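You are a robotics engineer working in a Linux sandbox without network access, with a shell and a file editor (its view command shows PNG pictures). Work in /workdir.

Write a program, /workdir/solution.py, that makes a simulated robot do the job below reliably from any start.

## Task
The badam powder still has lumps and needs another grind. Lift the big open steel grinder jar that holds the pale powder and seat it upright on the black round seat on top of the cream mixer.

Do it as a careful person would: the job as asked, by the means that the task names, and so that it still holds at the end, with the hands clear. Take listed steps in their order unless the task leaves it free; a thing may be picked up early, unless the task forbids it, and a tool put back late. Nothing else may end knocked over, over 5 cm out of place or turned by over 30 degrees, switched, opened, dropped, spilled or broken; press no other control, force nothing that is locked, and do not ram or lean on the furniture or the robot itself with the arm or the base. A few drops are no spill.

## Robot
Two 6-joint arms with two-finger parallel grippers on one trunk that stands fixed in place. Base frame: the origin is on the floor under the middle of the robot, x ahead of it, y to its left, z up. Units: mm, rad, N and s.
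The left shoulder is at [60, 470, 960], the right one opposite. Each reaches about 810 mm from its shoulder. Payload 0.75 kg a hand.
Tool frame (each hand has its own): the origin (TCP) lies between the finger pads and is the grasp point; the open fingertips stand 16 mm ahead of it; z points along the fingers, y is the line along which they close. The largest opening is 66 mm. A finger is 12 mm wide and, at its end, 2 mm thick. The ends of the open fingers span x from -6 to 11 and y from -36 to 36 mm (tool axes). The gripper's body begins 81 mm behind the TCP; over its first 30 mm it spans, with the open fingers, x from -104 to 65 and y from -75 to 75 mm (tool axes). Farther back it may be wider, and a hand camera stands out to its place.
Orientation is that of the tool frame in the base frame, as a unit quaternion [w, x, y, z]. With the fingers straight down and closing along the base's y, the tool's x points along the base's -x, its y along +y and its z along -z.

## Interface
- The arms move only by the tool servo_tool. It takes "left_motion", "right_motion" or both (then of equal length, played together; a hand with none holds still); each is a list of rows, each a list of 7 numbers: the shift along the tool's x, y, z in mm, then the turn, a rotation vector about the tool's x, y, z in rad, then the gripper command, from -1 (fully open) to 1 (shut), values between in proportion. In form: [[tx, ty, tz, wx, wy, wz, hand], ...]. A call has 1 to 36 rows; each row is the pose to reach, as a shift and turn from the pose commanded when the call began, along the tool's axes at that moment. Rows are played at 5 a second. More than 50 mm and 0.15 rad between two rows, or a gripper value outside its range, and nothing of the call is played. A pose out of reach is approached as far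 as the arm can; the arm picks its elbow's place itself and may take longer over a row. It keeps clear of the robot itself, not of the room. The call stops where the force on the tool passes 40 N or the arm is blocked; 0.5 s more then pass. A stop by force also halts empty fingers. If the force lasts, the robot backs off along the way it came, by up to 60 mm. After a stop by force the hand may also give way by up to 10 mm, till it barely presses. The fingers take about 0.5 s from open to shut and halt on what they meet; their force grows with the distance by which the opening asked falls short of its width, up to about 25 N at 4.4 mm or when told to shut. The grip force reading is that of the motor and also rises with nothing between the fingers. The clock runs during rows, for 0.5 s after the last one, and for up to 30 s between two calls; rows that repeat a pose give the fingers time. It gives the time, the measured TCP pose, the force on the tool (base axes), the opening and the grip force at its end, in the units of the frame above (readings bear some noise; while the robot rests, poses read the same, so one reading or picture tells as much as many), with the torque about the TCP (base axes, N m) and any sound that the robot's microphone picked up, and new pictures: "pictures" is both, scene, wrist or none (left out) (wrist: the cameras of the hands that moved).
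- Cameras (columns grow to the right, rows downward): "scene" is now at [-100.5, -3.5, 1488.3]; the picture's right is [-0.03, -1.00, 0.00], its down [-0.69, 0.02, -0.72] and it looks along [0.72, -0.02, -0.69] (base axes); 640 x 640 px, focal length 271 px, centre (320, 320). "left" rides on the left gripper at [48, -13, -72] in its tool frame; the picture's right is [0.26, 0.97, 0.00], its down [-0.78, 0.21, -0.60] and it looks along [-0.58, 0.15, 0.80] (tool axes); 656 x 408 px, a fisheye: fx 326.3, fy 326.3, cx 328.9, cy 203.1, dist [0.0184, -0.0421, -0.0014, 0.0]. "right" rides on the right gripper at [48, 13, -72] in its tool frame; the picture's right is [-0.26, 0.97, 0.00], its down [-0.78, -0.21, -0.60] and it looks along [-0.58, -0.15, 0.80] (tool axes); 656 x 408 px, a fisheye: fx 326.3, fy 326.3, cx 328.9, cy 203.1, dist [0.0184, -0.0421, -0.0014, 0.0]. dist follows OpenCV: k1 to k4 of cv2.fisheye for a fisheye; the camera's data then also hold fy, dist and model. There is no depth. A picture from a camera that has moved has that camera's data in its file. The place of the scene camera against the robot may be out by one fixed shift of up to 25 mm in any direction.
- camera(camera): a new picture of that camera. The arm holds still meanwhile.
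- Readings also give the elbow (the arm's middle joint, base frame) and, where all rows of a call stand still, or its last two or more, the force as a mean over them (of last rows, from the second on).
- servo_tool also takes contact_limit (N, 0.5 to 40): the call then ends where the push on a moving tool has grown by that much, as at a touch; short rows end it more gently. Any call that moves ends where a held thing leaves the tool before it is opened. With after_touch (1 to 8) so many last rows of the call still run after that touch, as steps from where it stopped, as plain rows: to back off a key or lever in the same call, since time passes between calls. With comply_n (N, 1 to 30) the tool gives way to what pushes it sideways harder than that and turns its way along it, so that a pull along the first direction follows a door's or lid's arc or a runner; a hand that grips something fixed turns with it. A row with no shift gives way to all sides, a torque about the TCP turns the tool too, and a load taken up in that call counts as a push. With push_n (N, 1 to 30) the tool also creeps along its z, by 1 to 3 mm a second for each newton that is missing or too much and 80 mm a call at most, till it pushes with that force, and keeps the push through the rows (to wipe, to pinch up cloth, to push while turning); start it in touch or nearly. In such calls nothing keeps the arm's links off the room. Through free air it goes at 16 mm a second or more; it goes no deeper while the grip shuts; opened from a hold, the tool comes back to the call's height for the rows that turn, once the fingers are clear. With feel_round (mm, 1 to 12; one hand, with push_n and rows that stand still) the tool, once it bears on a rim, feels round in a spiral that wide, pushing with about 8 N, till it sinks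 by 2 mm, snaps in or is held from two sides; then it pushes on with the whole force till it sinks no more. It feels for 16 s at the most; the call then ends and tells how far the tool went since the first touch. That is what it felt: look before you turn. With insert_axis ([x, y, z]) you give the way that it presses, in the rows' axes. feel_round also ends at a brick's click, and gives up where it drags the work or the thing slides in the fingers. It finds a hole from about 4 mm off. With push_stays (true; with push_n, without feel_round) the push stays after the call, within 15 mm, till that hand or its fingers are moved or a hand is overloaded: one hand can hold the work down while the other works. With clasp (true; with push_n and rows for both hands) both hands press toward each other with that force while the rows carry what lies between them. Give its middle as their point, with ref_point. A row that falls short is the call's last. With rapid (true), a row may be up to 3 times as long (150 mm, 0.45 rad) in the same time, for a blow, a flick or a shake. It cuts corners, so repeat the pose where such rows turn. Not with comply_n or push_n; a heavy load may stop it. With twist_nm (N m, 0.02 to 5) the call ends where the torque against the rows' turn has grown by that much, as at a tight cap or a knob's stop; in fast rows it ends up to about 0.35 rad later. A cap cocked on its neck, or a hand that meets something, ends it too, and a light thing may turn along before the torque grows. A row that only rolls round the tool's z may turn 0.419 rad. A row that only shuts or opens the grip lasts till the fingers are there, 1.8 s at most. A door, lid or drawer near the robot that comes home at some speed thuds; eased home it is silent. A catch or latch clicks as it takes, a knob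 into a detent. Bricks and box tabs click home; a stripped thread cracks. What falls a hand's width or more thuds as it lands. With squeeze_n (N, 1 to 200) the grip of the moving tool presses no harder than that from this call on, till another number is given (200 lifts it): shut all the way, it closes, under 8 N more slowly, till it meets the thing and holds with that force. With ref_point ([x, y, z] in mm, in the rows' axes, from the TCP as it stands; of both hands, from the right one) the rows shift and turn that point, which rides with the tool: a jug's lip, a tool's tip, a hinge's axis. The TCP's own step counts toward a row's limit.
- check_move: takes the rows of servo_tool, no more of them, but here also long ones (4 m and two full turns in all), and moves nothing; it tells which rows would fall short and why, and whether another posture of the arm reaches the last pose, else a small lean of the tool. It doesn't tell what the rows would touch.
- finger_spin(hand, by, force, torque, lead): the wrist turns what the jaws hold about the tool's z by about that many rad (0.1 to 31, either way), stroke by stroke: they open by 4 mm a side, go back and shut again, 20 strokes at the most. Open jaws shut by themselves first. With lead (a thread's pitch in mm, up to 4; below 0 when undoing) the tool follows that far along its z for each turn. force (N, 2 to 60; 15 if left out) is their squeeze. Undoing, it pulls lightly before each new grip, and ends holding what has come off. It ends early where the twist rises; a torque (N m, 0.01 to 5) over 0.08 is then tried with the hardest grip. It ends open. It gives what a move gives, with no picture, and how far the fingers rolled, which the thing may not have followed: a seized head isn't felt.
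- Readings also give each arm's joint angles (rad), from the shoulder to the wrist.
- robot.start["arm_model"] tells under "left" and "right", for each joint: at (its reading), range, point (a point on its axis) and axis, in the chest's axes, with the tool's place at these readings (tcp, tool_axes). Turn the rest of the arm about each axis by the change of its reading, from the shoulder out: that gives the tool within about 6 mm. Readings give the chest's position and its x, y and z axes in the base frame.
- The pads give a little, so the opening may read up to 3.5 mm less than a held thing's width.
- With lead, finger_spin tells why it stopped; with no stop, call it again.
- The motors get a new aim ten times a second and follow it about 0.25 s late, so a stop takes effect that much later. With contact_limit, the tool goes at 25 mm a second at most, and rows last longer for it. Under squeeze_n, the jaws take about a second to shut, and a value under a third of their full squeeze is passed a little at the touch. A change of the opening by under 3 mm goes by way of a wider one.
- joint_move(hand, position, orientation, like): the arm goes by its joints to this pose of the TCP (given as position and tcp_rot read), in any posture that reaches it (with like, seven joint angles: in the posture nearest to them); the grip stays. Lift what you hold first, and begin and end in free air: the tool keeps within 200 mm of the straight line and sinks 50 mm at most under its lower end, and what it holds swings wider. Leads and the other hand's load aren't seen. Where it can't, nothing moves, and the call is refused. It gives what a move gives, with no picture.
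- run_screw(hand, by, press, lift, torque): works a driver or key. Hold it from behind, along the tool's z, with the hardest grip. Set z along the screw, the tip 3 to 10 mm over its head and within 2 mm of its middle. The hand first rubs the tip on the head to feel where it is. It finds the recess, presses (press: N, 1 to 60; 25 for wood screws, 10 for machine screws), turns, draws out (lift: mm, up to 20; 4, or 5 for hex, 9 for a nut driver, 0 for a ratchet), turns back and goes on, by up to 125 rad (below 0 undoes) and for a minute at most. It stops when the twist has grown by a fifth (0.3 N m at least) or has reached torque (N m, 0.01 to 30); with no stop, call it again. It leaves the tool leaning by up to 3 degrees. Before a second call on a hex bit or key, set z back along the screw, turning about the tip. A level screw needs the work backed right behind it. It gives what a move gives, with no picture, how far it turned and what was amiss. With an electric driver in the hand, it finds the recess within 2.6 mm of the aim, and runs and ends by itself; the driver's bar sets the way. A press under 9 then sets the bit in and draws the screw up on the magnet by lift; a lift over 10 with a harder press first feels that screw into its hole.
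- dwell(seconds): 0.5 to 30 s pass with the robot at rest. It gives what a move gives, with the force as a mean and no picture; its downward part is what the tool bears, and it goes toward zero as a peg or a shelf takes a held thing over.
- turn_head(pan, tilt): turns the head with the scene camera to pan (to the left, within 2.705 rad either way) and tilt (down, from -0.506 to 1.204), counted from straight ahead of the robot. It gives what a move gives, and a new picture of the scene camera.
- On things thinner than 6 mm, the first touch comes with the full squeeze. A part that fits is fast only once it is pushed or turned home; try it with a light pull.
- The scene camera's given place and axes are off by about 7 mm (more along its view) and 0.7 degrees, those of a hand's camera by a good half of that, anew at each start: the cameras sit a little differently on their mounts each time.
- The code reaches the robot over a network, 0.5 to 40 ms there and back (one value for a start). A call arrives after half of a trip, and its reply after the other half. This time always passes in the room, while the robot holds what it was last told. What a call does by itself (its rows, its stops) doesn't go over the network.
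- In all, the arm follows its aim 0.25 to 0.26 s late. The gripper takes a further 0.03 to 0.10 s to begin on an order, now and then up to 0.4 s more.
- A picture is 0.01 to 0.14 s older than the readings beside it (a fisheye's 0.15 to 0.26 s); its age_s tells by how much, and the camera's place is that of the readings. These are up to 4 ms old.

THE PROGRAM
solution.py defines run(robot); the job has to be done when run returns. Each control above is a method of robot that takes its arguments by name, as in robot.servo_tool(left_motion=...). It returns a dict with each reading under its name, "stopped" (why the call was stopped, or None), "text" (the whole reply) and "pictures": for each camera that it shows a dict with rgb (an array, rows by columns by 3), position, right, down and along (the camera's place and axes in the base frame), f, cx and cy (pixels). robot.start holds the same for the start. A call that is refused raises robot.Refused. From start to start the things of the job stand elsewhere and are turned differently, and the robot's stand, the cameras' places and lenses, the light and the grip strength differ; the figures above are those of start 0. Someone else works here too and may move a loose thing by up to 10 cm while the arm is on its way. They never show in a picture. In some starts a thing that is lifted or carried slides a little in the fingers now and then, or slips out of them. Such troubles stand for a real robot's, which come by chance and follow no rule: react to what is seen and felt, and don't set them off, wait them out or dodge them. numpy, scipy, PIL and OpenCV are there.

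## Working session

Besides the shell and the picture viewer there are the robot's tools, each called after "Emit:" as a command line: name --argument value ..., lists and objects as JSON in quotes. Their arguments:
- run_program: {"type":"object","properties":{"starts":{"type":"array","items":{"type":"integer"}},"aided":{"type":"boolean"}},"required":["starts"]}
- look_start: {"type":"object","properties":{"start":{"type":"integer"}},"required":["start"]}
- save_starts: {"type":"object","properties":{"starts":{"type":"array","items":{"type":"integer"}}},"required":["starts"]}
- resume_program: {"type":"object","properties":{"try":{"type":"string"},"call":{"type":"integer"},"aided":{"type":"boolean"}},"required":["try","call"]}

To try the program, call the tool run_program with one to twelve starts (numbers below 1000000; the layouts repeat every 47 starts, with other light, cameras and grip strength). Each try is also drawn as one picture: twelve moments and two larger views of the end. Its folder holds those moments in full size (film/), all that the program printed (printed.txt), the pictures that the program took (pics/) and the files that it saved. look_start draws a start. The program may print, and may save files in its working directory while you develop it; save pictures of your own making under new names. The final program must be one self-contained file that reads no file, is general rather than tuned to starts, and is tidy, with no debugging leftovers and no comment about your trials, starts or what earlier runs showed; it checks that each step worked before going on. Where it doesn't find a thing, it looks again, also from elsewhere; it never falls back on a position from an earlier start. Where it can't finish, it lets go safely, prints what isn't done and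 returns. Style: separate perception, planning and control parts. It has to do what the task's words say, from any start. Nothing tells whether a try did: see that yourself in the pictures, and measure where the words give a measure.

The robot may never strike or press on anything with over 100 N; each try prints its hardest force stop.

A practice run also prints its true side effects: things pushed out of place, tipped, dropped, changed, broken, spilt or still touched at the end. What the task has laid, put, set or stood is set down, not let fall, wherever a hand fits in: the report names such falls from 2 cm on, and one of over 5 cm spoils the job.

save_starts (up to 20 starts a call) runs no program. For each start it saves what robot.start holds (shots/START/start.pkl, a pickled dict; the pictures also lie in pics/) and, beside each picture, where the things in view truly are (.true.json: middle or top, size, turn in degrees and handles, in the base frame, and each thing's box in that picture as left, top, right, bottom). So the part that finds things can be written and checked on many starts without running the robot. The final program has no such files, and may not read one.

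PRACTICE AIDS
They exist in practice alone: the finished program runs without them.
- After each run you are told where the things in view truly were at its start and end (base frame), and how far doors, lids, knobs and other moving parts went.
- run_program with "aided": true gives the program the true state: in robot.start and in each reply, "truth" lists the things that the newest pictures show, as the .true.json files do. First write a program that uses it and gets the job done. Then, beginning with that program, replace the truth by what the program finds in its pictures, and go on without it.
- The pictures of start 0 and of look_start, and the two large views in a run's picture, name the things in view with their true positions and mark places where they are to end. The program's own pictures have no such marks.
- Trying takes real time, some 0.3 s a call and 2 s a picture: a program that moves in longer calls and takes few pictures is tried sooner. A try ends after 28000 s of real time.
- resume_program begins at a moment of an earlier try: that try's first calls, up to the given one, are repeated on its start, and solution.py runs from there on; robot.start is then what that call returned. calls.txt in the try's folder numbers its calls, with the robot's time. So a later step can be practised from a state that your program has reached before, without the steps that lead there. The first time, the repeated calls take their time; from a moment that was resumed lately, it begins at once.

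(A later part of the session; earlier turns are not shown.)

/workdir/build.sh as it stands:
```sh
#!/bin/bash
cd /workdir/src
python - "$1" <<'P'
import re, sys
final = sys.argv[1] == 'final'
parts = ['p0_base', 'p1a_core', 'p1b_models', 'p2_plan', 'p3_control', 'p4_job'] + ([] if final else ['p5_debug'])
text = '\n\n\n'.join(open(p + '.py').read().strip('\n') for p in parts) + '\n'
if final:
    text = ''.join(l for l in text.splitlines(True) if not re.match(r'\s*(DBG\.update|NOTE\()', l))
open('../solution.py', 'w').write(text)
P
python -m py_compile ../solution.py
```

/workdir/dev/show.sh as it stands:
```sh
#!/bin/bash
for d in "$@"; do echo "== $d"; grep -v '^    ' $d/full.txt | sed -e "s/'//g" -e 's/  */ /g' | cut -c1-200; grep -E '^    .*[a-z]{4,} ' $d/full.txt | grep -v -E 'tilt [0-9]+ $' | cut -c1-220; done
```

Emit:
run_program --starts '[20,21,22,23,24,25,26,27,28,29]' --aided false

```text
start 20: the program ran to its end; ended at 125 s after 55 calls; force stops 0; side effects: none; picture: runs/032_start20/film.png
truly, at the start (base frame, mm): big grinder jar middle [556.0, -37.0, 833.0], turned 30.0 degrees; mixer jar seat top [580.0, 220.0, 910.0], turned 90.0 degrees; mixer seat pin middle [512.0, 220.0, 910.0], slid to -0.0 (shut 0.0, open 3.0); mixer motor coupler middle [580.0, 220.0, 932.0], turned to -0.0 degrees (shut 0.0, open 360.0); mixer grinder middle [582.0, 220.0, 847.0], turned 90.0 degrees; flour sieve middle [415.0, -285.0, 784.0], turned 90.0 degrees
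truly, at the end (base frame, mm): big grinder jar middle [606.0, 218.0, 983.0], turned -4.0 degrees; steel milk jug middle [416.0, -441.0, 828.0], turned -120.0 degrees; flour sieve middle [415.0, -285.0, 784.0], turned 90.0 degrees; spice pot lid middle [405.0, -610.0, 844.0], turned 90.0 degrees; mixer grinder plug middle [550.0, 608.0, 930.0], turned 0.0 degrees; mixer grinder cord middle [501.0, 468.0, 784.0]; mixer grinder middle [582.0, 220.0, 847.0], turned 90.0 degrees; spice pot middle [405.0, -610.0, 804.0], turned 90.0 degrees; storage jar lid middle [410.0, -720.0, 879.0], turned 95.0 degrees
truly, parts that move: mixer seat pin slides from 0 (shut) to 3 (open) mm: -0 at the start, -0 to -0 on the way, -0 at the end; mixer motor coupler turns from 0 (shut) to 360 (open) degrees: -0 at the start, -0 to -0 on the way, -0 at the end; dial turns from 0 (shut) to 355 (open) degrees: 0 at the start, 0 to 0 on the way, 0 at the end; socket switch turns from -9 (shut) to 9 (open) degrees: 9 at the start, 9 to 9 on the way, 9 at the end
The jar is seated on the mixer.

start 21: the program ran to its end; ended at 271 s after 127 calls; force stops 19, the hardest at 40 N; side effects: none; picture: runs/032_start21/film.png
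truly, at the start (base frame, mm): big grinder jar middle [598.0, -60.0, 833.0], turned 118.0 degrees; mixer jar seat top [580.0, 220.0, 910.0], turned 90.0 degrees; storage jar lid middle [410.0, -720.0, 879.0], turned 95.0 degrees; spice pot lid middle [405.0, -610.0, 844.0], turned 90.0 degrees; storage jar lid middle [415.0, -850.0, 879.0], turned 105.0 degrees; storage jar middle [410.0, -720.0, 821.0], turned 95.0 degrees; mixer seat pin middle [512.0, 220.0, 910.0], slid to -0.0 (shut 0.0, open 3.0); spice pot middle [405.0, -610.0, 804.0], turned 90.0 degrees; mixer motor coupler middle [580.0, 220.0, 932.0], turned to -0.0 degrees (shut 0.0, open 360.0); storage jar middle [415.0, -850.0, 821.0], turned 105.0 degrees; steel milk jug middle [416.0, -441.0, 828.0], turned -120.0 degrees; cardamom bowl middle [525.0, -615.0, 774.0], turned 90.0 degrees; pistachio bowl middle [560.0, -720.0, 777.0], turned 90.0 degrees; mixer grinder middle [582.0, 220.0, 847.0], turned 90.0 degrees; husk bowl middle [565.0, -825.0, 774.0], turned 90.0 degrees; almond bowl middle [635.0, -620.0, 783.0], turned 90.0 degrees
truly, at the end (base frame, mm): big grinder jar middle [554.0, 212.0, 983.0], turned -166.0 degrees; big grinder jar lid pin middle [492.0, 199.0, 1053.0], slid to -0.0 (shut 0.0, open 3.0); steel milk jug middle [416.0, -441.0, 828.0], turned -120.0 degrees; flour sieve middle [415.0, -285.0, 784.0], turned 90.0 degrees; mixer motor coupler middle [580.0, 220.0, 932.0], turned to -0.0 degrees (shut 0.0, open 360.0); spice pot lid middle [405.0, -610.0, 844.0], turned 90.0 degrees; mixer grinder plug middle [550.0, 608.0, 930.0], turned 0.0 degrees; mixer grinder cord middle [501.0, 469.0, 784.0]; spice pot middle [405.0, -610.0, 804.0], turned 90.0 degrees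; mixer grinder middle [582.0, 220.0, 847.0], turned 90.0 degrees; storage jar lid middle [410.0, -720.0, 879.0], turned 95.0 degrees
truly, parts that move: mixer seat pin slides from 0 (shut) to 3 (open) mm: -0 at the start, -0 to -0 on the way, -0 at the end; mixer motor coupler turns from 0 (shut) to 360 (open) degrees: -0 at the start, -0 to -0 on the way, -0 at the end; mixer speed dial turns from 0 (shut) to 120 (open) degrees: 0 at the start, 0 to 0 on the way, 0 at the end; big grinder jar lid pin slides from 0 (shut) to 3 (open) mm: -0 at the start, -0 to -0 on the way, -0 at the end; dial turns from 0 (shut) to 355 (open) degrees: 0 at the start, 0 to 0 on the way, 0 at the end; socket switch turns from -9 (shut) to 9 (open) degrees: 9 at the start, 9 to 9 on the way, 9 at the end
Starting over: the left arm is held up (stopped in row 3 (left hand): the force on the tool passed its limit at 40 N (the readings are from after the stop); the commanded pose is now the measured one).
Starting over: the left arm is held up (stopped in row 6 (left hand): the force on the tool passed its limit at 40 N (the readings are from after the stop); the commanded pose is now the measured one).
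Starting over: the left arm is held up (stopped in row 3 (left hand): the force on the tool passed its limit at 40 N (the readings are from after the stop); the commanded pose is now the measured one).
Starting over: the left arm is held up (stopped in row 3 (left hand): the force on the tool passed its limit at 40 N (the readings are from after the stop); the commanded pose is now the measured one).
Starting over: the left arm is held up (stopped in row 6 (left hand): the force on the tool passed its limit at 40 N (the readings are from after the stop); the commanded pose is now the measured one).
The jar is seated on the mixer.

start 22: the program ran to its end; ended at 114 s after 50 calls; force stops 0; side effects: none; picture: runs/032_start22/film.png
truly, at the start (base frame, mm): big grinder jar middle [571.0, 18.0, 833.0], turned -34.0 degrees; mixer jar seat top [580.0, 270.0, 910.0], turned 90.0 degrees; mixer motor coupler middle [580.0, 270.0, 932.0], turned to -0.0 degrees (shut 0.0, open 360.0); flour sieve middle [415.0, -235.0, 784.0], turned 90.0 degrees; mixer grinder middle [582.0, 270.0, 847.0], turned 90.0 degrees
truly, at the end (base frame, mm): big grinder jar middle [607.0, 267.0, 983.0], turned -8.0 degrees; steel milk jug middle [416.0, -391.0, 828.0], turned -120.0 degrees; mixer motor coupler middle [580.0, 270.0, 932.0], turned to -3.1 degrees (shut 0.0, open 360.0); spice pot lid middle [405.0, -560.0, 844.0], turned 90.0 degrees; flour sieve middle [415.0, -235.0, 784.0], turned 90.0 degrees; spice pot middle [405.0, -560.0, 804.0], turned 90.0 degrees; mixer grinder middle [582.0, 270.0, 847.0], turned 90.0 degrees; storage jar lid middle [410.0, -670.0, 879.0], turned 95.0 degrees; mixer grinder cord middle [501.0, 518.0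, 784.0]
truly, parts that move: mixer motor coupler turns from 0 (shut) to 360 (open) degrees: -0 at the start, -3.1 to -0 on the way, -3.1 at the end; mixer seat pin slides from 0 (shut) to 3 (open) mm: -0 at the start, -0 to -0 on the way, -0 at the end; socket switch turns from -9 (shut) to 9 (open) degrees: 9 at the start, 9 to 9 on the way, 9 at the end; dial turns from 0 (shut) to 355 (open) degrees: 0 at the start, 0 to 0 on the way, 0 at the end
The jar is seated on the mixer.

start 23: the program ran to its end; ended at 91 s after 40 calls; force stops 0; side effects: none; picture: runs/032_start23/film.png
truly, at the start (base frame, mm): big grinder jar middle [434.0, -45.0, 833.0], turned -93.0 degrees; mixer jar seat top [530.0, 270.0, 910.0], turned 90.0 degrees; mixer seat pin middle [462.0, 270.0, 910.0], slid to -0.0 (shut 0.0, open 3.0); mixer motor coupler middle [530.0, 270.0, 932.0], turned to -0.0 degrees (shut 0.0, open 360.0); mixer grinder middle [532.0, 270.0, 847.0], turned 90.0 degrees; flour sieve middle [365.0, -235.0, 784.0], turned 90.0 degrees
truly, at the end (base frame, mm): big grinder jar middle [540.0, 245.0, 983.0], turned -66.0 degrees; mixer seat pin middle [462.0, 270.0, 907.0], slid to 3.0 (shut 0.0, open 3.0); steel milk jug middle [366.0, -391.0, 828.0], turned -120.0 degrees; mixer motor coupler middle [530.0, 270.0, 932.0], turned to 0.0 degrees (shut 0.0, open 360.0); big grinder jar lid pin middle [565.0, 186.0, 1053.0], slid to -0.0 (shut 0.0, open 3.0); spice pot lid middle [355.0, -560.0, 844.0], turned 90.0 degrees; flour sieve middle [365.0, -235.0, 784.0], turned 90.0 degrees; mixer grinder middle [532.0, 270.0, 847.0], turned 90.0 degrees; spice pot middle [355.0, -560.0, 804.0], turned 90.0 degrees; storage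 jar lid middle [360.0, -670.0, 879.0], turned 95.0 degrees; mixer grinder cord middle [451.0, 518.0, 784.0]; mixer grinder plug middle [500.0, 658.0, 930.0], turned 0.0 degrees; cardamom bowl middle [475.0, -565.0, 774.0], turned 90.0 degrees; storage jar middle [360.0, -670.0, 821.0], turned 95.0 degrees
truly, parts that move: mixer seat pin slides from 0 (shut) to 3 (open) mm: -0 at the start, -0 to 3 on the way, 3 at the end; mixer motor coupler turns from 0 (shut) to 360 (open) degrees: -0 at the start, -0 to -0 on the way, 0 at the end; big grinder jar lid pin slides from 0 (shut) to 3 (open) mm: -0 at the start, -0 to -0 on the way, -0 at the end; socket switch turns from -9 (shut) to 9 (open) degrees: 9 at the start, 9 to 9 on the way, 9 at the end; dial turns from 0 (shut) to 355 (open) degrees: 0 at the start, 0 to 0 on the way, 0 at the end
The jar is seated on the mixer.

start 24: the program ran to its end; ended at 125 s after 55 calls; force stops 0; side effects: none; picture: runs/032_start24/film.png
truly, at the start (base frame, mm): big grinder jar middle [556.0, 10.0, 833.0], turned 172.0 degrees; mixer jar seat top [530.0, 270.0, 910.0], turned 90.0 degrees; mixer seat pin middle [462.0, 270.0, 910.0], slid to -0.0 (shut 0.0, open 3.0); mixer motor coupler middle [530.0, 270.0, 932.0], turned to -0.0 degrees (shut 0.0, open 360.0); flour sieve middle [365.0, -235.0, 784.0], turned 90.0 degrees; mixer grinder middle [532.0, 270.0, 847.0], turned 90.0 degrees; steel milk jug middle [366.0, -391.0, 828.0], turned -120.0 degrees
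truly, at the end (base frame, mm): big grinder jar middle [506.0, 263.0, 983.0], turned -162.0 degrees; big grinder jar lid pin middle [445.0, 245.0, 1053.0], slid to -0.0 (shut 0.0, open 3.0); mixer seat pin middle [462.0, 270.0, 907.0], slid to 3.0 (shut 0.0, open 3.0); steel milk jug middle [366.0, -391.0, 828.0], turned -120.0 degrees; spice pot lid middle [355.0, -560.0, 844.0], turned 90.0 degrees; flour sieve middle [365.0, -235.0, 784.0], turned 90.0 degrees; mixer grinder middle [532.0, 270.0, 847.0], turned 90.0 degrees; spice pot middle [355.0, -560.0, 804.0], turned 90.0 degrees; mixer grinder cord middle [451.0, 518.0, 784.0]; storage jar lid middle [360.0, -670.0, 879.0], turned 95.0 degrees; mixer grinder plug middle [500.0, 658.0, 930.0], turned 0.0 degrees; cardamom bowl middle [475.0, -565.0, 774.0], turned 90.0 degrees; storage jar middle [360.0, -670.0, 821.0], turned 95.0 degrees
truly, parts that move: mixer seat pin slides from 0 (shut) to 3 (open) mm: -0 at the start, -0 to 3 on the way, 3 at the end; mixer motor coupler turns from 0 (shut) to 360 (open) degrees: -0 at the start, -0 to -0 on the way, -0 at the end; big grinder jar lid pin slides from 0 (shut) to 3 (open) mm: -0 at the start, -0 to -0 on the way, -0 at the end; mixer speed dial turns from 0 (shut) to 120 (open) degrees: 0 at the start, 0 to 0 on the way, 0 at the end; dial turns from 0 (shut) to 355 (open) degrees: 0 at the start, 0 to 0 on the way, 0 at the end; socket switch turns from -9 (shut) to 9 (open) degrees: 9 at the start, 9 to 9 on the way, 9 at the end
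The jar is seated on the mixer.

start 25: the program ran to its end; ended at 88 s after 38 calls; force stops 0; side effects: none; picture: runs/032_start25/film.png
truly, at the start (base frame, mm): big grinder jar middle [484.0, -15.0, 833.0], turned -57.0 degrees; mixer jar seat top [580.0, 270.0, 910.0], turned 90.0 degrees; mixer motor coupler middle [580.0, 270.0, 932.0], turned to -0.0 degrees (shut 0.0, open 360.0); flour sieve middle [415.0, -235.0, 784.0], turned 90.0 degrees; mixer grinder middle [582.0, 270.0, 847.0], turned 90.0 degrees
truly, at the end (base frame, mm): big grinder jar middle [602.0, 255.0, 983.0], turned -34.0 degrees; mixer jar seat top [580.0, 270.0, 910.0], turned 90.0 degrees; steel milk jug middle [416.0, -391.0, 828.0], turned -120.0 degrees; mixer motor coupler middle [580.0, 270.0, 932.0], turned to 19.1 degrees (shut 0.0, open 360.0); spice pot lid middle [405.0, -560.0, 844.0], turned 90.0 degrees; flour sieve middle [415.0, -235.0, 784.0], turned 90.0 degrees; spice pot middle [405.0, -560.0, 804.0], turned 90.0 degrees; big grinder jar lid pin middle [655.0, 218.0, 1053.0], slid to -0.0 (shut 0.0, open 3.0); storage jar lid middle [410.0, -670.0, 879.0], turned 95.0 degrees; mixer grinder middle [582.0, 270.0, 847.0], turned 90.0 degrees; mixer grinder cord middle [501.0, 518.0, 784.0]; mixer grinder plug middle [550.0, 658.0, 930.0], turned 0.0 degrees; storage jar middle [410.0, -670.0, 821.0], turned 95.0 degrees
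truly, parts that move: mixer motor coupler turns from 0 (shut) to 360 (open) degrees: -0 at the start, -0 to 19.1 on the way, 19.1 at the end; mixer seat pin slides from 0 (shut) to 3 (open) mm: -0 at the start, -0 to -0 on the way, -0 at the end; big grinder jar lid pin slides from 0 (shut) to 3 (open) mm: -0 at the start, -0 to -0 on the way, -0 at the end; dial turns from 0 (shut) to 355 (open) degrees: 0 at the start, 0 to 0 on the way, 0 at the end; socket switch turns from -9 (shut) to 9 (open) degrees: 9 at the start, 9 to 9 on the way, 9 at the end
The jar is seated on the mixer.

start 26: the program ran to its end; ended at 89 s after 40 calls; force stops 0; side effects: none; picture: runs/032_start26/film.png
truly, at the start (base frame, mm): big grinder jar middle [480.0, 21.0, 833.0], turned 176.0 degrees; mixer jar seat top [580.0, 220.0, 910.0], turned 90.0 degrees; mixer seat pin middle [512.0, 220.0, 910.0], slid to -0.0 (shut 0.0, open 3.0); mixer motor coupler middle [580.0, 220.0, 932.0], turned to -0.0 degrees (shut 0.0, open 360.0); mixer grinder middle [582.0, 220.0, 847.0], turned 90.0 degrees; flour sieve middle [415.0, -285.0, 784.0], turned 90.0 degrees
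truly, at the end (base frame, mm): big grinder jar middle [553.0, 215.0, 983.0], turned -173.0 degrees; mixer jar seat top [580.0, 220.0, 910.0], turned 90.0 degrees; big grinder jar lid pin middle [489.0, 209.0, 1053.0], slid to -0.0 (shut 0.0, open 3.0); mixer seat pin middle [512.0, 220.0, 907.0], slid to 3.0 (shut 0.0, open 3.0); steel milk jug middle [416.0, -441.0, 828.0], turned -120.0 degrees; flour sieve middle [415.0, -285.0, 784.0], turned 90.0 degrees; mixer motor coupler middle [580.0, 220.0, 932.0], turned to 0.0 degrees (shut 0.0, open 360.0); spice pot lid middle [405.0, -610.0, 844.0], turned 90.0 degrees; mixer grinder plug middle [550.0, 608.0, 930.0], turned 0.0 degrees; mixer grinder cord middle [501.0, 468.0, 784.0]; mixer grinder middle [582.0, 220.0, 847.0], turned 90.0 degrees; spice pot middle [405.0, -610.0, 804.0], turned 90.0 degrees
truly, parts that move: mixer seat pin slides from 0 (shut) to 3 (open) mm: -0 at the start, -0 to 3 on the way, 3 at the end; mixer motor coupler turns from 0 (shut) to 360 (open) degrees: -0 at the start, -0 to -0 on the way, 0 at the end; dial turns from 0 (shut) to 355 (open) degrees: 0 at the start, 0 to 0 on the way, 0 at the end; big grinder jar lid pin slides from 0 (shut) to 3 (open) mm: -0 at the start, -0 to -0 on the way, -0 at the end; socket switch turns from -9 (shut) to 9 (open) degrees: 9 at the start, 9 to 9 on the way, 9 at the end
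The jar is seated on the mixer.

start 27: the program ran to its end; ended at 199 s after 98 calls; force stops 3, the hardest at 40 N; side effects: spilled 28 ml or g; jar is still touched; jar was dropped, not set down; something was spilt; picture: runs/032_start27/film.png
truly, at the start (base frame, mm): big grinder jar middle [506.0, 64.0, 833.0], turned -162.0 degrees; mixer jar seat top [530.0, 270.0, 910.0], turned 90.0 degrees; mixer seat pin middle [462.0, 270.0, 910.0], slid to -0.0 (shut 0.0, open 3.0); mixer motor coupler middle [530.0, 270.0, 932.0], turned to -0.0 degrees (shut 0.0, open 360.0); spice pot lid middle [355.0, -560.0, 844.0], turned 90.0 degrees; mixer grinder middle [532.0, 270.0, 847.0], turned 90.0 degrees; storage jar lid middle [360.0, -670.0, 879.0], turned 95.0 degrees; steel milk jug middle [366.0, -391.0, 828.0], turned -120.0 degrees; spice pot middle [355.0, -560.0, 804.0], turned 90.0 degrees; storage jar middle [360.0, -670.0, 821.0], turned 95.0 degrees; mixer grinder cord middle [451.0, 518.0, 784.0]; storage jar lid middle [365.0, -800.0, 879.0], turned 105.0 degrees; cardamom bowl middle [475.0, -565.0, 774.0], turned 90.0 degrees
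truly, at the end (base frame, mm): big grinder jar middle [248.0, 259.0, 827.0], turned -132.0 degrees; mixer jar seat top [530.0, 270.0, 910.0], turned 90.0 degrees; mixer seat pin middle [462.0, 270.0, 910.0], slid to -0.0 (shut 0.0, open 3.0); big grinder jar lid pin middle [185.0, 213.0, 881.0], slid to -0.0 (shut 0.0, open 3.0); steel milk jug middle [366.0, -391.0, 828.0], turned -120.0 degrees; mixer motor coupler middle [530.0, 270.0, 932.0], turned to -0.0 degrees (shut 0.0, open 360.0); spice pot lid middle [355.0, -560.0, 844.0], turned 90.0 degrees; flour sieve middle [365.0, -235.0, 784.0], turned 90.0 degrees; mixer grinder middle [532.0, 270.0, 847.0], turned 90.0 degrees; spice pot middle [355.0, -560.0, 804.0], turned 90.0 degrees; storage jar lid middle [360.0, -670.0, 879.0], turned 95.0 degrees; mixer grinder cord middle [451.0, 518.0, 784.0]; mixer grinder plug middle [500.0, 658.0, 930.0], turned 0.0 degrees; cardamom bowl middle [475.0, -565.0, 774.0], turned 90.0 degrees; storage jar middle [360.0, -670.0, 821.0], turned 95.0 degrees
truly, parts that move: mixer seat pin slides from 0 (shut) to 3 (open) mm: -0 at the start, -0 to -0 on the way, -0 at the end; mixer motor coupler turns from 0 (shut) to 360 (open) degrees: -0 at the start, -0 to -0 on the way, -0 at the end; big grinder jar lid pin slides from 0 (shut) to 3 (open) mm: -0 at the start, -0 to -0 on the way, -0 at the end; dial turns from 0 (shut) to 355 (open) degrees: 0 at the start, 0 to 0 on the way, 0 at the end
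Starting over: the jar slid in the fingers.
Starting over: the jar left the fingers.
Starting over: the jar is not in sight.
Starting over: the jar is not in sight.
Starting over: the left arm is held up (stopped in row 3 (left hand): the force on the tool passed its limit at 40 N (the readings are from after the stop); the commanded pose is now the measured one).
Starting over: the jar is not in sight.
Starting over: the jar is not in sight.
Starting over: the jar is not in sight.
Starting over: the jar is not in sight.
Starting over: the jar is not in sight.
Starting over: the jar is not in sight.
Starting over: the jar is not in sight.
Starting over: the jar is not in sight.
Starting over: the jar is not in sight.
Starting over: the jar is not in sight.
Not done: the jar is not seated on the mixer, since the jar is not in sight.

start 28: the program ran to its end; ended at 175 s after 82 calls; force stops 0; side effects: none; picture: runs/032_start28/film.png
truly, at the start (base frame, mm): big grinder jar middle [436.0, -40.0, 833.0], turned -163.0 degrees; mixer jar seat top [580.0, 220.0, 910.0], turned 90.0 degrees; mixer seat pin middle [512.0, 220.0, 910.0], slid to -0.0 (shut 0.0, open 3.0); mixer motor coupler middle [580.0, 220.0, 932.0], turned to -0.0 degrees (shut 0.0, open 360.0); mixer grinder middle [582.0, 220.0, 847.0], turned 90.0 degrees; flour sieve middle [415.0, -285.0, 784.0], turned 90.0 degrees
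truly, at the end (base frame, mm): big grinder jar middle [558.0, 207.0, 983.0], turned -149.0 degrees; big grinder jar lid pin middle [502.0, 176.0, 1053.0], slid to -0.0 (shut 0.0, open 3.0); steel milk jug middle [416.0, -441.0, 828.0], turned -120.0 degrees; mixer seat pin middle [512.0, 220.0, 907.0], slid to 3.0 (shut 0.0, open 3.0); flour sieve middle [415.0, -285.0, 784.0], turned 90.0 degrees; mixer motor coupler middle [580.0, 220.0, 932.0], turned to 0.0 degrees (shut 0.0, open 360.0); spice pot lid middle [405.0, -610.0, 844.0], turned 90.0 degrees; mixer grinder plug middle [550.0, 608.0, 930.0], turned 0.0 degrees; mixer grinder cord middle [501.0, 468.0, 784.0]; spice pot middle [405.0, -610.0, 804.0], turned 90.0 degrees; mixer grinder middle [582.0, 220.0, 847.0], turned 90.0 degrees; storage jar lid middle [410.0, -720.0, 879.0], turned 95.0 degrees
truly, parts that move: mixer seat pin slides from 0 (shut) to 3 (open) mm: -0 at the start, -0 to 3 on the way, 3 at the end; mixer motor coupler turns from 0 (shut) to 360 (open) degrees: -0 at the start, -0 to -0 on the way, 0 at the end; big grinder jar lid pin slides from 0 (shut) to 3 (open) mm: -0 at the start, -0 to -0 on the way, -0 at the end; socket switch turns from -9 (shut) to 9 (open) degrees: 9 at the start, 9 to 9 on the way, 9 at the end; dial turns from 0 (shut) to 355 (open) degrees: 0 at the start, 0 to 0 on the way, 0 at the end
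Starting over: the jar slid in the fingers.
Starting over: the jar slid in the fingers.
The jar is seated on the mixer.

start 29: the program ran to its end; ended at 131 s after 59 calls; force stops 0; side effects: none; picture: runs/032_start29/film.png
truly, at the start (base frame, mm): big grinder jar middle [482.0, 33.0, 833.0], turned -149.0 degrees; mixer jar seat top [530.0, 270.0, 910.0], turned 90.0 degrees; mixer seat pin middle [462.0, 270.0, 910.0], slid to -0.0 (shut 0.0, open 3.0); mixer motor coupler middle [530.0, 270.0, 932.0], turned to -0.0 degrees (shut 0.0, open 360.0); spice pot lid middle [355.0, -560.0, 844.0], turned 90.0 degrees; mixer grinder middle [532.0, 270.0, 847.0], turned 90.0 degrees; storage jar lid middle [360.0, -670.0, 879.0], turned 95.0 degrees; steel milk jug middle [366.0, -391.0, 828.0], turned -120.0 degrees; spice pot middle [355.0, -560.0, 804.0], turned 90.0 degrees; storage jar middle [360.0, -670.0, 821.0], turned 95.0 degrees; storage jar lid middle [365.0, -800.0, 879.0], turned 105.0 degrees; cardamom bowl middle [475.0, -565.0, 774.0], turned 90.0 degrees; mixer grinder cord middle [451.0, 518.0, 784.0]
truly, at the end (base frame, mm): big grinder jar middle [521.0, 246.0, 983.0], turned -111.0 degrees; big grinder jar lid pin middle [496.0, 187.0, 1053.0], slid to -0.0 (shut 0.0, open 3.0); mixer seat pin middle [462.0, 270.0, 907.0], slid to 3.0 (shut 0.0, open 3.0); steel milk jug middle [366.0, -391.0, 828.0], turned -120.0 degrees; mixer motor coupler middle [530.0, 270.0, 932.0], turned to 0.0 degrees (shut 0.0, open 360.0); spice pot lid middle [355.0, -560.0, 844.0], turned 90.0 degrees; flour sieve middle [365.0, -235.0, 784.0], turned 90.0 degrees; mixer grinder middle [532.0, 270.0, 847.0], turned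 90.0 degrees; spice pot middle [355.0, -560.0, 804.0], turned 90.0 degrees; storage jar lid middle [360.0, -670.0, 879.0], turned 95.0 degrees; mixer grinder cord middle [451.0, 518.0, 784.0]; mixer grinder plug middle [500.0, 658.0, 930.0], turned 0.0 degrees; cardamom bowl middle [475.0, -565.0, 774.0], turned 90.0 degrees; storage jar middle [360.0, -670.0, 821.0], turned 95.0 degrees
truly, parts that move: mixer seat pin slides from 0 (shut) to 3 (open) mm: -0 at the start, -0 to 3 on the way, 3 at the end; mixer motor coupler turns from 0 (shut) to 360 (open) degrees: -0 at the start, -0 to -0 on the way, 0 at the end; dial turns from 0 (shut) to 355 (open) degrees: 0 at the start, 0 to 0 on the way, 0 at the end; big grinder jar lid pin slides from 0 (shut) to 3 (open) mm: -0 at the start, -0 to -0 on the way, -0 at the end; socket switch turns from -9 (shut) to 9 (open) degrees: 9 at the start, 9 to 9 on the way, 9 at the end
Starting over: the jar slid in the fingers.
The jar is seated on the mixer.
```

View /workdir/runs/032_start27/film.png

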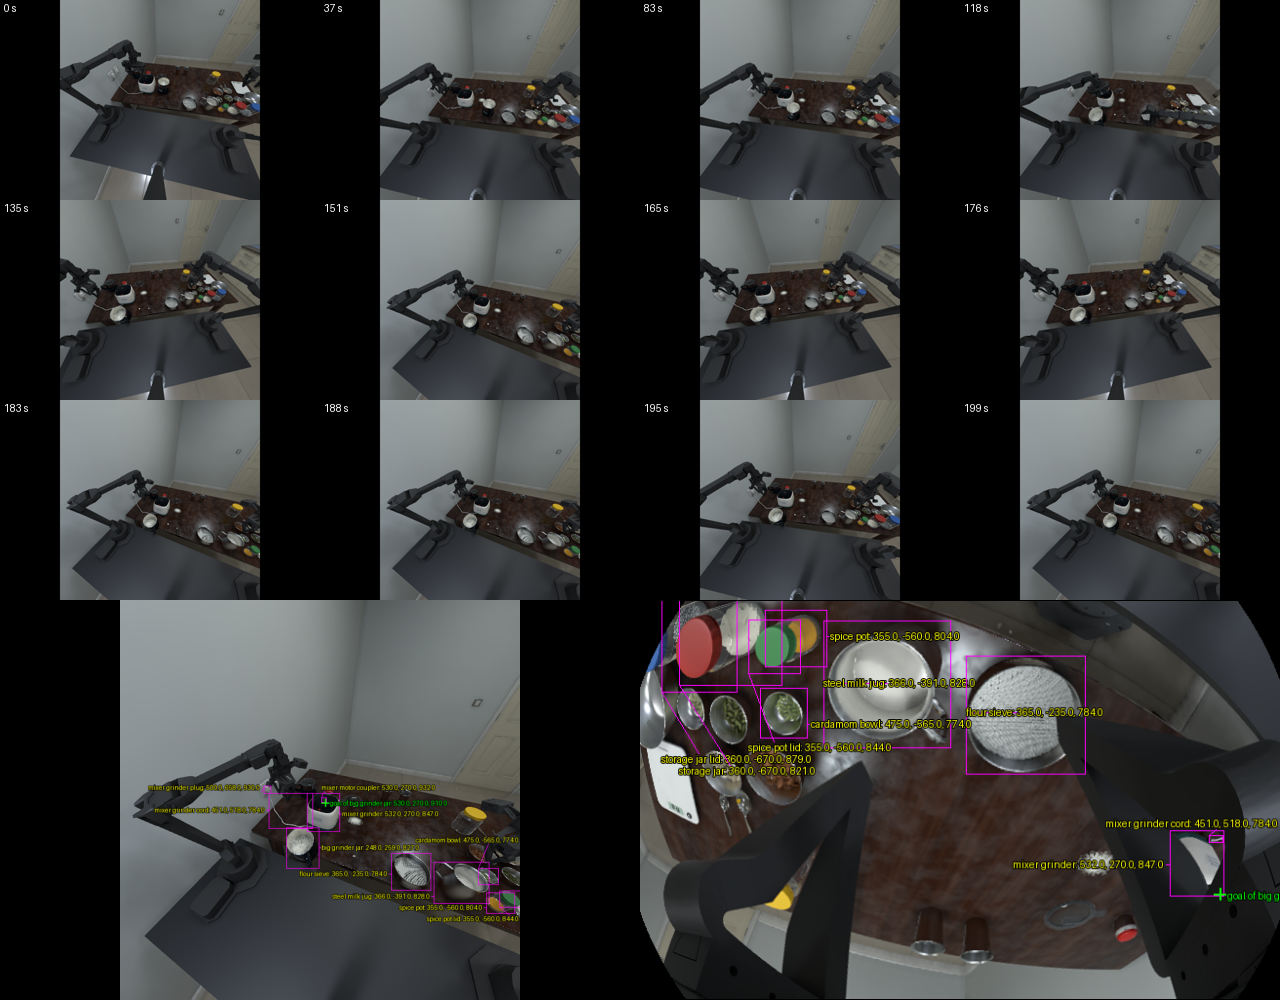

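```bash
cd /workdir; cp solution.py dev/final_v1.py; cut -c1-250 runs/032_start27/calls.txt | head -60; ls runs/032_start27 runs/032_start27/pics | head -80
```

```text
1 2.4 s servo_tool
2 4.7 s servo_tool
3 5.8 s turn_head
4 8.8 s servo_tool
5 8.8 s camera
6 9.3 s camera
7 12.2 s servo_tool
8 16.1 s servo_tool
9 16.1 s camera
10 18.4 s servo_tool
11 21.1 s servo_tool
12 23.2 s servo_tool
13 29.4 s servo_tool
14 31.5 s servo_tool
15 34.3 s servo_tool
16 37.2 s servo_tool
17 38.2 s turn_head
18 41.4 s servo_tool
19 41.4 s camera
20 42.0 s camera
21 46.1 s servo_tool
22 46.2 s camera
23 48.3 s servo_tool
24 51.0 s servo_tool
25 53.1 s servo_tool
26 59.2 s servo_tool
27 62.6 s servo_tool
28 62.6 s camera
29 65.4 s servo_tool
30 65.4 s camera
31 67.5 s servo_tool
32 69.6 s servo_tool
33 71.3 s servo_tool
34 73.8 s servo_tool
35 76.4 s servo_tool
36 79.3 s servo_tool
37 82.6 s servo_tool
38 83.6 s turn_head
39 86.4 s servo_tool
40 86.4 s camera
41 87.1 s camera
42 91.4 s servo_tool
43 91.4 s camera
44 93.8 s servo_tool
45 96.5 s servo_tool
46 98.7 s servo_tool
47 104.8 s servo_tool
48 108.1 s servo_tool
49 108.1 s camera
50 111.0 s servo_tool
51 111.0 s camera
52 115.6 s servo_tool
53 117.9 s servo_tool
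54 120.4 s servo_tool
55 123.5 s servo_tool
56 126.9 s servo_tool
57 127.9 s turn_head
58 129.7 s turn_head
59 131.6 s turn_head
60 133.4 s turn_head
runs/032_start27:
calls.txt
film
film.png
pics
printed.txt
solution.py

runs/032_start27/pics:
000_left.json
000_left.png
000_right.json
000_right.png
000_scene.json
000_scene.png
003_scene.json
003_scene.png
005_left.json
005_left.png
006_scene.json
006_scene.png
010_right.json
010_right.png
021_scene.json
021_scene.png
023_left.json
023_left.png
024_scene.json
024_scene.png
026_left.json
026_left.png
034_right.json
034_right.png
037_right.json
037_right.png
048_scene.json
048_scene.png
050_left.json
050_left.png
051_scene.json
051_scene.png
053_left.json
053_left.png
061_right.json
061_right.png
064_right.json
064_right.png
072_scene.json
072_scene.png
073_scene.json
073_scene.png
074_scene.json
074_scene.png
075_scene.json
075_scene.png
076_scene.json
076_scene.png
077_scene.json
077_scene.png
078_scene.json
078_scene.png
085_scene.json
085_scene.png
086_scene.json
086_scene.png
087_scene.json
087_scene.png
088_scene.json
088_scene.png
089_scene.json
089_scene.png
090_scene.json
090_scene.png
091_scene.json
091_scene.png
092_scene.json
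092_scene.png
093_scene.json
093_scene.png
094_scene.json
```

```bash
cd /workdir && ./build.sh && python - <<'E'
from PIL import Image
import glob
fs=['034_right','037_right','061_right','064_right']
ims=[Image.open('/workdir/runs/032_start27/pics/%s.png'%f).convert('RGB') for f in fs]
W=Image.new('RGB',(1312,816))
for i,m in enumerate(ims): W.paste(m,((i%2)*656,(i//2)*408))
W.save('/workdir/dev/v27.png')
E
```

```text
(no output)
```

Emit:
run_program --starts '[27,21]' --aided true

```text
start 27: the program ran to its end; ended at 116 s after 52 calls; force stops 0; side effects: none; picture: runs/033_start27/film.png
truly, at the start (base frame, mm): big grinder jar middle [506.0, 64.0, 833.0], turned -162.0 degrees; mixer jar seat top [530.0, 270.0, 910.0], turned 90.0 degrees; mixer seat pin middle [462.0, 270.0, 910.0], slid to -0.0 (shut 0.0, open 3.0); mixer motor coupler middle [530.0, 270.0, 932.0], turned to -0.0 degrees (shut 0.0, open 360.0); spice pot lid middle [355.0, -560.0, 844.0], turned 90.0 degrees; mixer grinder middle [532.0, 270.0, 847.0], turned 90.0 degrees; storage jar lid middle [360.0, -670.0, 879.0], turned 95.0 degrees; steel milk jug middle [366.0, -391.0, 828.0], turned -120.0 degrees; spice pot middle [355.0, -560.0, 804.0], turned 90.0 degrees; storage jar middle [360.0, -670.0, 821.0], turned 95.0 degrees; mixer grinder cord middle [451.0, 518.0, 784.0]; storage jar lid middle [365.0, -800.0, 879.0], turned 105.0 degrees; cardamom bowl middle [475.0, -565.0, 774.0], turned 90.0 degrees
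truly, at the end (base frame, mm): big grinder jar middle [510.0, 256.0, 983.0], turned -146.0 degrees; big grinder jar lid pin middle [456.0, 222.0, 1053.0], slid to -0.0 (shut 0.0, open 3.0); steel milk jug middle [366.0, -391.0, 828.0], turned -120.0 degrees; spice pot lid middle [355.0, -560.0, 844.0], turned 90.0 degrees; flour sieve middle [365.0, -235.0, 784.0], turned 90.0 degrees; mixer grinder middle [532.0, 270.0, 847.0], turned 90.0 degrees; spice pot middle [355.0, -560.0, 804.0], turned 90.0 degrees; storage jar lid middle [360.0, -670.0, 879.0], turned 95.0 degrees; mixer grinder cord middle [451.0, 518.0, 784.0]; mixer grinder plug middle [500.0, 658.0, 930.0], turned 0.0 degrees; cardamom bowl middle [475.0, -565.0, 774.0], turned 90.0 degrees; storage jar middle [360.0, -670.0, 821.0], turned 95.0 degrees
truly, parts that move: mixer seat pin slides from 0 (shut) to 3 (open) mm: -0 at the start, -0 to -0 on the way, -0 at the end; mixer motor coupler turns from 0 (shut) to 360 (open) degrees: -0 at the start, -0 to -0 on the way, 0 at the end; big grinder jar lid pin slides from 0 (shut) to 3 (open) mm: -0 at the start, -0 to -0 on the way, -0 at the end; dial turns from 0 (shut) to 355 (open) degrees: 0 at the start, 0 to 0 on the way, 0 at the end; socket switch turns from -9 (shut) to 9 (open) degrees: 9 at the start, 9 to 9 on the way, 9 at the end
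The jar is seated on the mixer.

start 21: the program ran to its end; ended at 173 s after 78 calls; force stops 0; side effects: none; picture: runs/033_start21/film.png
truly, at the start (base frame, mm): big grinder jar middle [598.0, -60.0, 833.0], turned 118.0 degrees; mixer jar seat top [580.0, 220.0, 910.0], turned 90.0 degrees; storage jar lid middle [410.0, -720.0, 879.0], turned 95.0 degrees; spice pot lid middle [405.0, -610.0, 844.0], turned 90.0 degrees; storage jar lid middle [415.0, -850.0, 879.0], turned 105.0 degrees; storage jar middle [410.0, -720.0, 821.0], turned 95.0 degrees; mixer seat pin middle [512.0, 220.0, 910.0], slid to -0.0 (shut 0.0, open 3.0); spice pot middle [405.0, -610.0, 804.0], turned 90.0 degrees; mixer motor coupler middle [580.0, 220.0, 932.0], turned to -0.0 degrees (shut 0.0, open 360.0); storage jar middle [415.0, -850.0, 821.0], turned 105.0 degrees; steel milk jug middle [416.0, -441.0, 828.0], turned -120.0 degrees; cardamom bowl middle [525.0, -615.0, 774.0], turned 90.0 degrees; pistachio bowl middle [560.0, -720.0, 777.0], turned 90.0 degrees; mixer grinder middle [582.0, 220.0, 847.0], turned 90.0 degrees; husk bowl middle [565.0, -825.0, 774.0], turned 90.0 degrees; almond bowl middle [635.0, -620.0, 783.0], turned 90.0 degrees
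truly, at the end (base frame, mm): big grinder jar middle [569.0, 243.0, 983.0], turned 116.0 degrees; big grinder jar lid pin middle [543.0, 302.0, 1053.0], slid to -0.0 (shut 0.0, open 3.0); steel milk jug middle [416.0, -441.0, 828.0], turned -120.0 degrees; flour sieve middle [415.0, -285.0, 784.0], turned 90.0 degrees; spice pot lid middle [405.0, -610.0, 844.0], turned 90.0 degrees; mixer grinder plug middle [550.0, 608.0, 930.0], turned 0.0 degrees; mixer grinder cord middle [501.0, 469.0, 784.0]; mixer grinder middle [582.0, 220.0, 847.0], turned 90.0 degrees; spice pot middle [405.0, -610.0, 804.0], turned 90.0 degrees; storage jar lid middle [410.0, -720.0, 879.0], turned 95.0 degrees
truly, parts that move: mixer seat pin slides from 0 (shut) to 3 (open) mm: -0 at the start, -0 to -0 on the way, -0 at the end; mixer motor coupler turns from 0 (shut) to 360 (open) degrees: -0 at the start, -0 to -0 on the way, -0 at the end; mixer speed dial turns from 0 (shut) to 120 (open) degrees: 0 at the start, 0 to 0 on the way, 0 at the end; big grinder jar lid pin slides from 0 (shut) to 3 (open) mm: -0 at the start, -0 to -0 on the way, -0 at the end; dial turns from 0 (shut) to 355 (open) degrees: 0 at the start, 0 to 0 on the way, 0 at the end; socket switch turns from -9 (shut) to 9 (open) degrees: 9 at the start, 9 to 9 on the way, 9 at the end
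Starting over: the jar slid in the fingers.
The jar is seated on the mixer.
```

View /workdir/dev/v27.png

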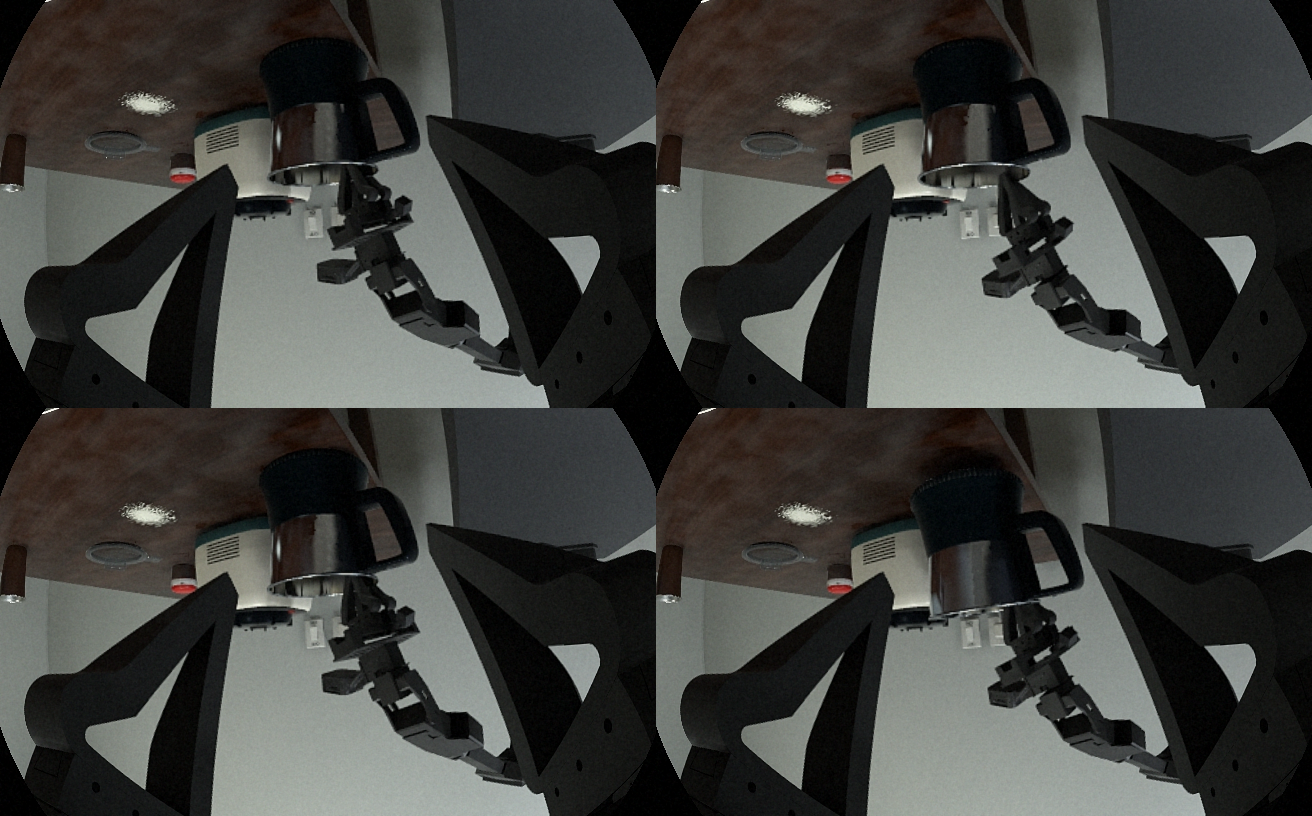

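```bash
cd /workdir; awk '{printf "%s:%s:%s  ", $1,$2,substr($4,1,3)}' runs/032_start21/calls.txt | fold -w 200; echo; ls runs/032_start21/pics/*.png | xargs -n1 basename | tr '\n' ' '; dev/show.sh runs/033_start21 | cut -c1-200
```

```text
1:2.4:ser  2:5.5:ser  3:6.6:tur  4:9.8:ser  5:9.9:cam  6:10.4:cam  7:13.7:ser  8:17.4:ser  9:17.4:cam  10:19.7:ser  11:22.4:ser  12:24.5:ser  13:30.7:ser  14:32.8:ser  15:35.3:ser  16:38.6:ser  17:39.
7:tur  18:42.9:ser  19:43.0:cam  20:43.4:cam  21:46.4:ser  22:46.4:cam  23:48.5:ser  24:51.2:ser  25:53.4:ser  26:59.5:ser  27:62.9:ser  28:62.9:cam  29:65.7:ser  30:65.7:cam  31:70.3:ser  32:70.3:cam
  33:75.1:ser  34:79.7:ser  35:83.6:ser  36:83.6:cam  37:87.0:ser  38:87.0:cam  39:91.3:ser  40:93.1:ser  41:93.1:cam  42:98.0:ser  43:98.0:cam  44:101.2:ser  45:101.2:cam  46:105.5:ser  47:108.2:ser 
 48:110.8:ser  49:110.8:cam  50:114.0:ser  51:114.0:cam  52:117.9:ser  53:117.9:cam  54:120.0:ser  55:121.4:ser  56:122.5:ser  57:126.0:ser  58:127.8:ser  59:129.4:ser  60:130.0:ser  61:131.6:ser  62:
132.8:ser  63:133.8:ser  64:135.0:ser  65:136.0:ser  66:137.5:ser  67:138.5:ser  68:139.9:ser  69:141.4:ser  70:143.0:ser  71:148.8:ser  72:153.3:ser  73:154.8:ser  74:157.3:ser  75:159.2:ser  76:162.
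2:ser  77:164.7:ser  78:167.6:ser  79:171.0:ser  80:171.0:cam  81:174.2:ser  82:174.2:cam  83:178.2:ser  84:178.2:cam  85:181.2:ser  86:181.3:cam  87:185.5:ser  88:186.5:tur  89:189.1:ser  90:189.1:ca
m  91:189.6:cam  92:192.5:ser  93:192.5:cam  94:194.7:ser  95:196.2:ser  96:198.9:ser  97:201.1:ser  98:207.2:ser  99:210.6:ser  100:210.6:cam  101:213.2:ser  102:213.3:cam  103:218.0:ser  104:218.0:c
am  105:222.3:ser  106:229.1:ser  107:230.4:ser  108:232.1:ser  109:236.1:ser  110:236.1:cam  111:239.3:ser  112:239.3:cam  113:243.8:ser  114:245.7:ser  115:245.7:cam  116:248.1:ser  117:250.6:ser  1
18:250.6:cam  119:253.2:ser  120:253.2:cam  121:257.2:ser  122:259.7:ser  123:263.0:ser  124:263.0:cam  125:266.2:ser  126:266.3:cam  127:271.3:ser  
000_left.png 000_right.png 000_scene.png 004_scene.png 006_left.png 007_scene.png 011_right.png 022_scene.png 024_left.png 025_scene.png 027_left.png 035_right.png 038_right.png 040_right.png 046_right.png 048_right.png 052_right.png 055_right.png 057_right.png 062_right.png 065_right.png 067_right.png 101_right.png 103_right.png 105_right.png 108_right.png 110_scene.png 112_left.png 113_scene.png 115_left.png 123_right.png 126_right.png 128_right.png 135_right.png 137_right.png 141_right.png 144_right.png 146_right.png 151_right.png 153_right.png == runs/033_start21
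5 t10 rim left@[ 395.9 129.4 1061.7] w65.9 [609.6 -81.4 907.8] rot[-1.5 -0.8 0. ] {mscore: 0.35, mmet: 1.0, score: 0.57, met: 1.0} | T [610.4 -83.4 760. ] yaw 118 tilt 0
6 t10 located ([609.6 -81.4] 115.0) ([576.8 222.9] 0.3) 249.0 {hbest: 0.35, hrival: 0.0, score: 0.56, met: 0.96} | T [610.4 -83.4 760. ] yaw 118 tilt 0
6 t10 plan right (-184.7 -1 40.0) [417.8 -17.1] 0.0 False {} | T [610.4 -83.4 760. ] yaw 118 tilt 0
9 t17 rim right@[ 540.6 -115.4 961.8] w65.9 [611.8 -90.1 908.8] rot[ 0.4 -0.7 0. ] {met: 0.91} | T [610.4 -83.4 760. ] yaw 118 tilt 0
12 t24 straddle right@[547.1 -84.2 894.2] w65.9 [549. -84.9 895.6] {} | T [610.4 -83.4 760. ] yaw 118 tilt 0
14 t32 slid right@[359.8 -18.8 894.9] w5.5 [356.1 -16.3 895.6] {} | T [417.9 -24.6 760. ] yaw 112 tilt 0
20 t45 rim left@[ 339.1 78.2 1060.3] w65.9 [422.1 -23. 906.4] rot[-1.7 -1.1 0. ] {mscore: 0.34, mmet: 1.0, score: 0.51, met: 0.98} | T [417.9 -23.6 760. ] yaw 112 tilt 0
21 t45 located ([422.1 -23. ] 110.0) ([583.1 222.8] -0.0) 252.0 {hbest: 0.52, hrival: 0.08, score: 0.52, met: 0.94} | T [417.9 -23.6 760. ] yaw 112 tilt 0
21 t45 plan left (176.3 1 20.0) [391.1 132.8] 0.0 True {} | T [417.9 -23.6 760. ] yaw 112 tilt 0
23 t49 rim left@[356.6 6.4 963.3] w65.9 [423.5 -24. 903.6] rot[-1.1 -1.2 0. ] {met: 0.88} | T [417.9 -23.6 760. ] yaw 112 tilt 0
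26 t55 straddle left@[362.1 -19.2 885. ] w65.9 [360.6 -19.9 885. ] {} | T [417.9 -23.6 760. ] yaw 112 tilt 0
28 t64 slid left@[329.7 131.6 885.9] w3.1 [328.9 136.4 885. ] {} | T [386.7 121.7 760. ] yaw 107 tilt 0
30 t67 standing Body([395. 117.4 751.2] tilt [ 2.6 -1.4]) Body([394. 125.8 760. ] tilt [0. 0.]) 18.7 {met: 0.81} | T [385.7 122.7 760. ] yaw 107 tilt 0
32 t70 jar Body([398. 123.6 760.8] tilt [ 0.9 -1.9]) Body([396.9 122.7 788. ] tilt [0.3 0.1]) -6.2 {met: 0.72} | T [391.7 120.7 762. ] yaw 107 tilt 1
32 t70 TROUBLE the jar slid in the fingers {} | T [391.7 120.7 762. ] yaw 107 tilt 1
43 t93 rim left@[ 293.5 212.6 1062.5] w65.9 [387.3 116.5 905.5] rot[-1.2 -1. 0. ] {mscore: 0.18, mmet: 0.84, score: 0.46, met: 0.99} | T [384.7 116.7 760. ] yaw 107 tilt 0
44 t93 located ([387.3 116.5] 104.0) ([582.6 221.9] 0.4) 354.0 {hbest: 0.57, hrival: -0.15, score: 0.47, met: 0.87} | T [384.7 116.7 760. ] yaw 107 tilt 0
44 t93 plan left (172.8 1 20.0) [308.6 131.9] 0.0 True {} | T [384.7 116.7 760. ] yaw 107 tilt 0
46 t97 rim left@[320.9 147.7 959.7] w65.9 [388.1 115.2 904.2] rot[-0.6 -1.2 0. ] {met: 0.85} | T [384.7 116.7 760. ] yaw 107 tilt 0
48 t102 straddle left@[323.9 124.6 885. ] w65.9 [325.6 123.1 885.4] {} | T [384.7 116.7 760. ] yaw 107 tilt 0
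50 t110 slid left@[246.4 140.8 883.1] w3.4 [246.5 139.2 885.4] {} | T [303.4 128.3 760. ] yaw 104 tilt 1
52 t114 standing Body([311.6 122.6 754.1] tilt [ 1.8 -0.1]) Body([309.4 133. 760. ] tilt [0. 0.]) 20.9 {met: 0.88} | T [303.4 128.3 760. ] yaw 104 tilt 1
54 t117 jar Body([306.4 135.2 783.9] tilt [ 1.5 -2. ]) Body([307.5 136.3 782.2] tilt [-0.4 -0.5]) 24.0 {met: 0.92} | T [302.1 134.1 782. ] yaw 110 tilt 2
56 t121 jar Body([307.2 137.5 960.8] tilt [-0. 0.]) Body([307.2 137.1 961.8] tilt [-0.9 -0.9]) 21.9 {met: 0.96} | T [303.1 135.1 960. ] yaw 110 tilt 0
62 t139 jar Body([573.8 205.3 956.9] tilt [ 6.5 -0.1]) Body([570.3 226.9 966.1] tilt [-0.3 -0.4]) 12.5 {met: 0.82} | T [570. 212.4 954. ] yaw 117 tilt 6
64 t143 jar Body([578.8 223.2 944.9] tilt [-0.5 -0.3]) Body([578.7 222. 945.6] tilt [-0.2 -0.6]) 11.4 {met: 0.96} | T [576. 221.4 945. ] yaw 117 tilt 0
67 t147 jar Body([581.5 221.4 947.5] tilt [ 0.4 -0.4]) Body([581. 222. 947.5] tilt [-0.2 -0.2]) 11.8 {met: 0.96} | T [578. 220.4 948. ] yaw 117 tilt 0
69 t152 jar Body([584.3 220.1 915.3] tilt [0.1 0.9]) Body([584.9 222.2 914.5] tilt [0.2 0.8]) 12.5 {met: 0.73} | T [579.6 219.2 915. ] yaw 116 tilt 1
71 t155 jar Body([582.7 218.8 910.5] tilt [0.2 0.4]) Body([583.7 218.7 911.6] tilt [0.3 0.5]) 11.5 {met: 0.93} | T [579.6 219.2 911. ] yaw 116 tilt 0
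77 t168 final Body([583.5 220.4 910.2] tilt [-0.3 0.1]) ([583. 221.3] 0.4) {met: 0.94} | T [580.6 219.2 910. ] yaw 116 tilt 0
78 t173 end {} | T [580.6 219.2 910. ] yaw 116 tilt 0
```

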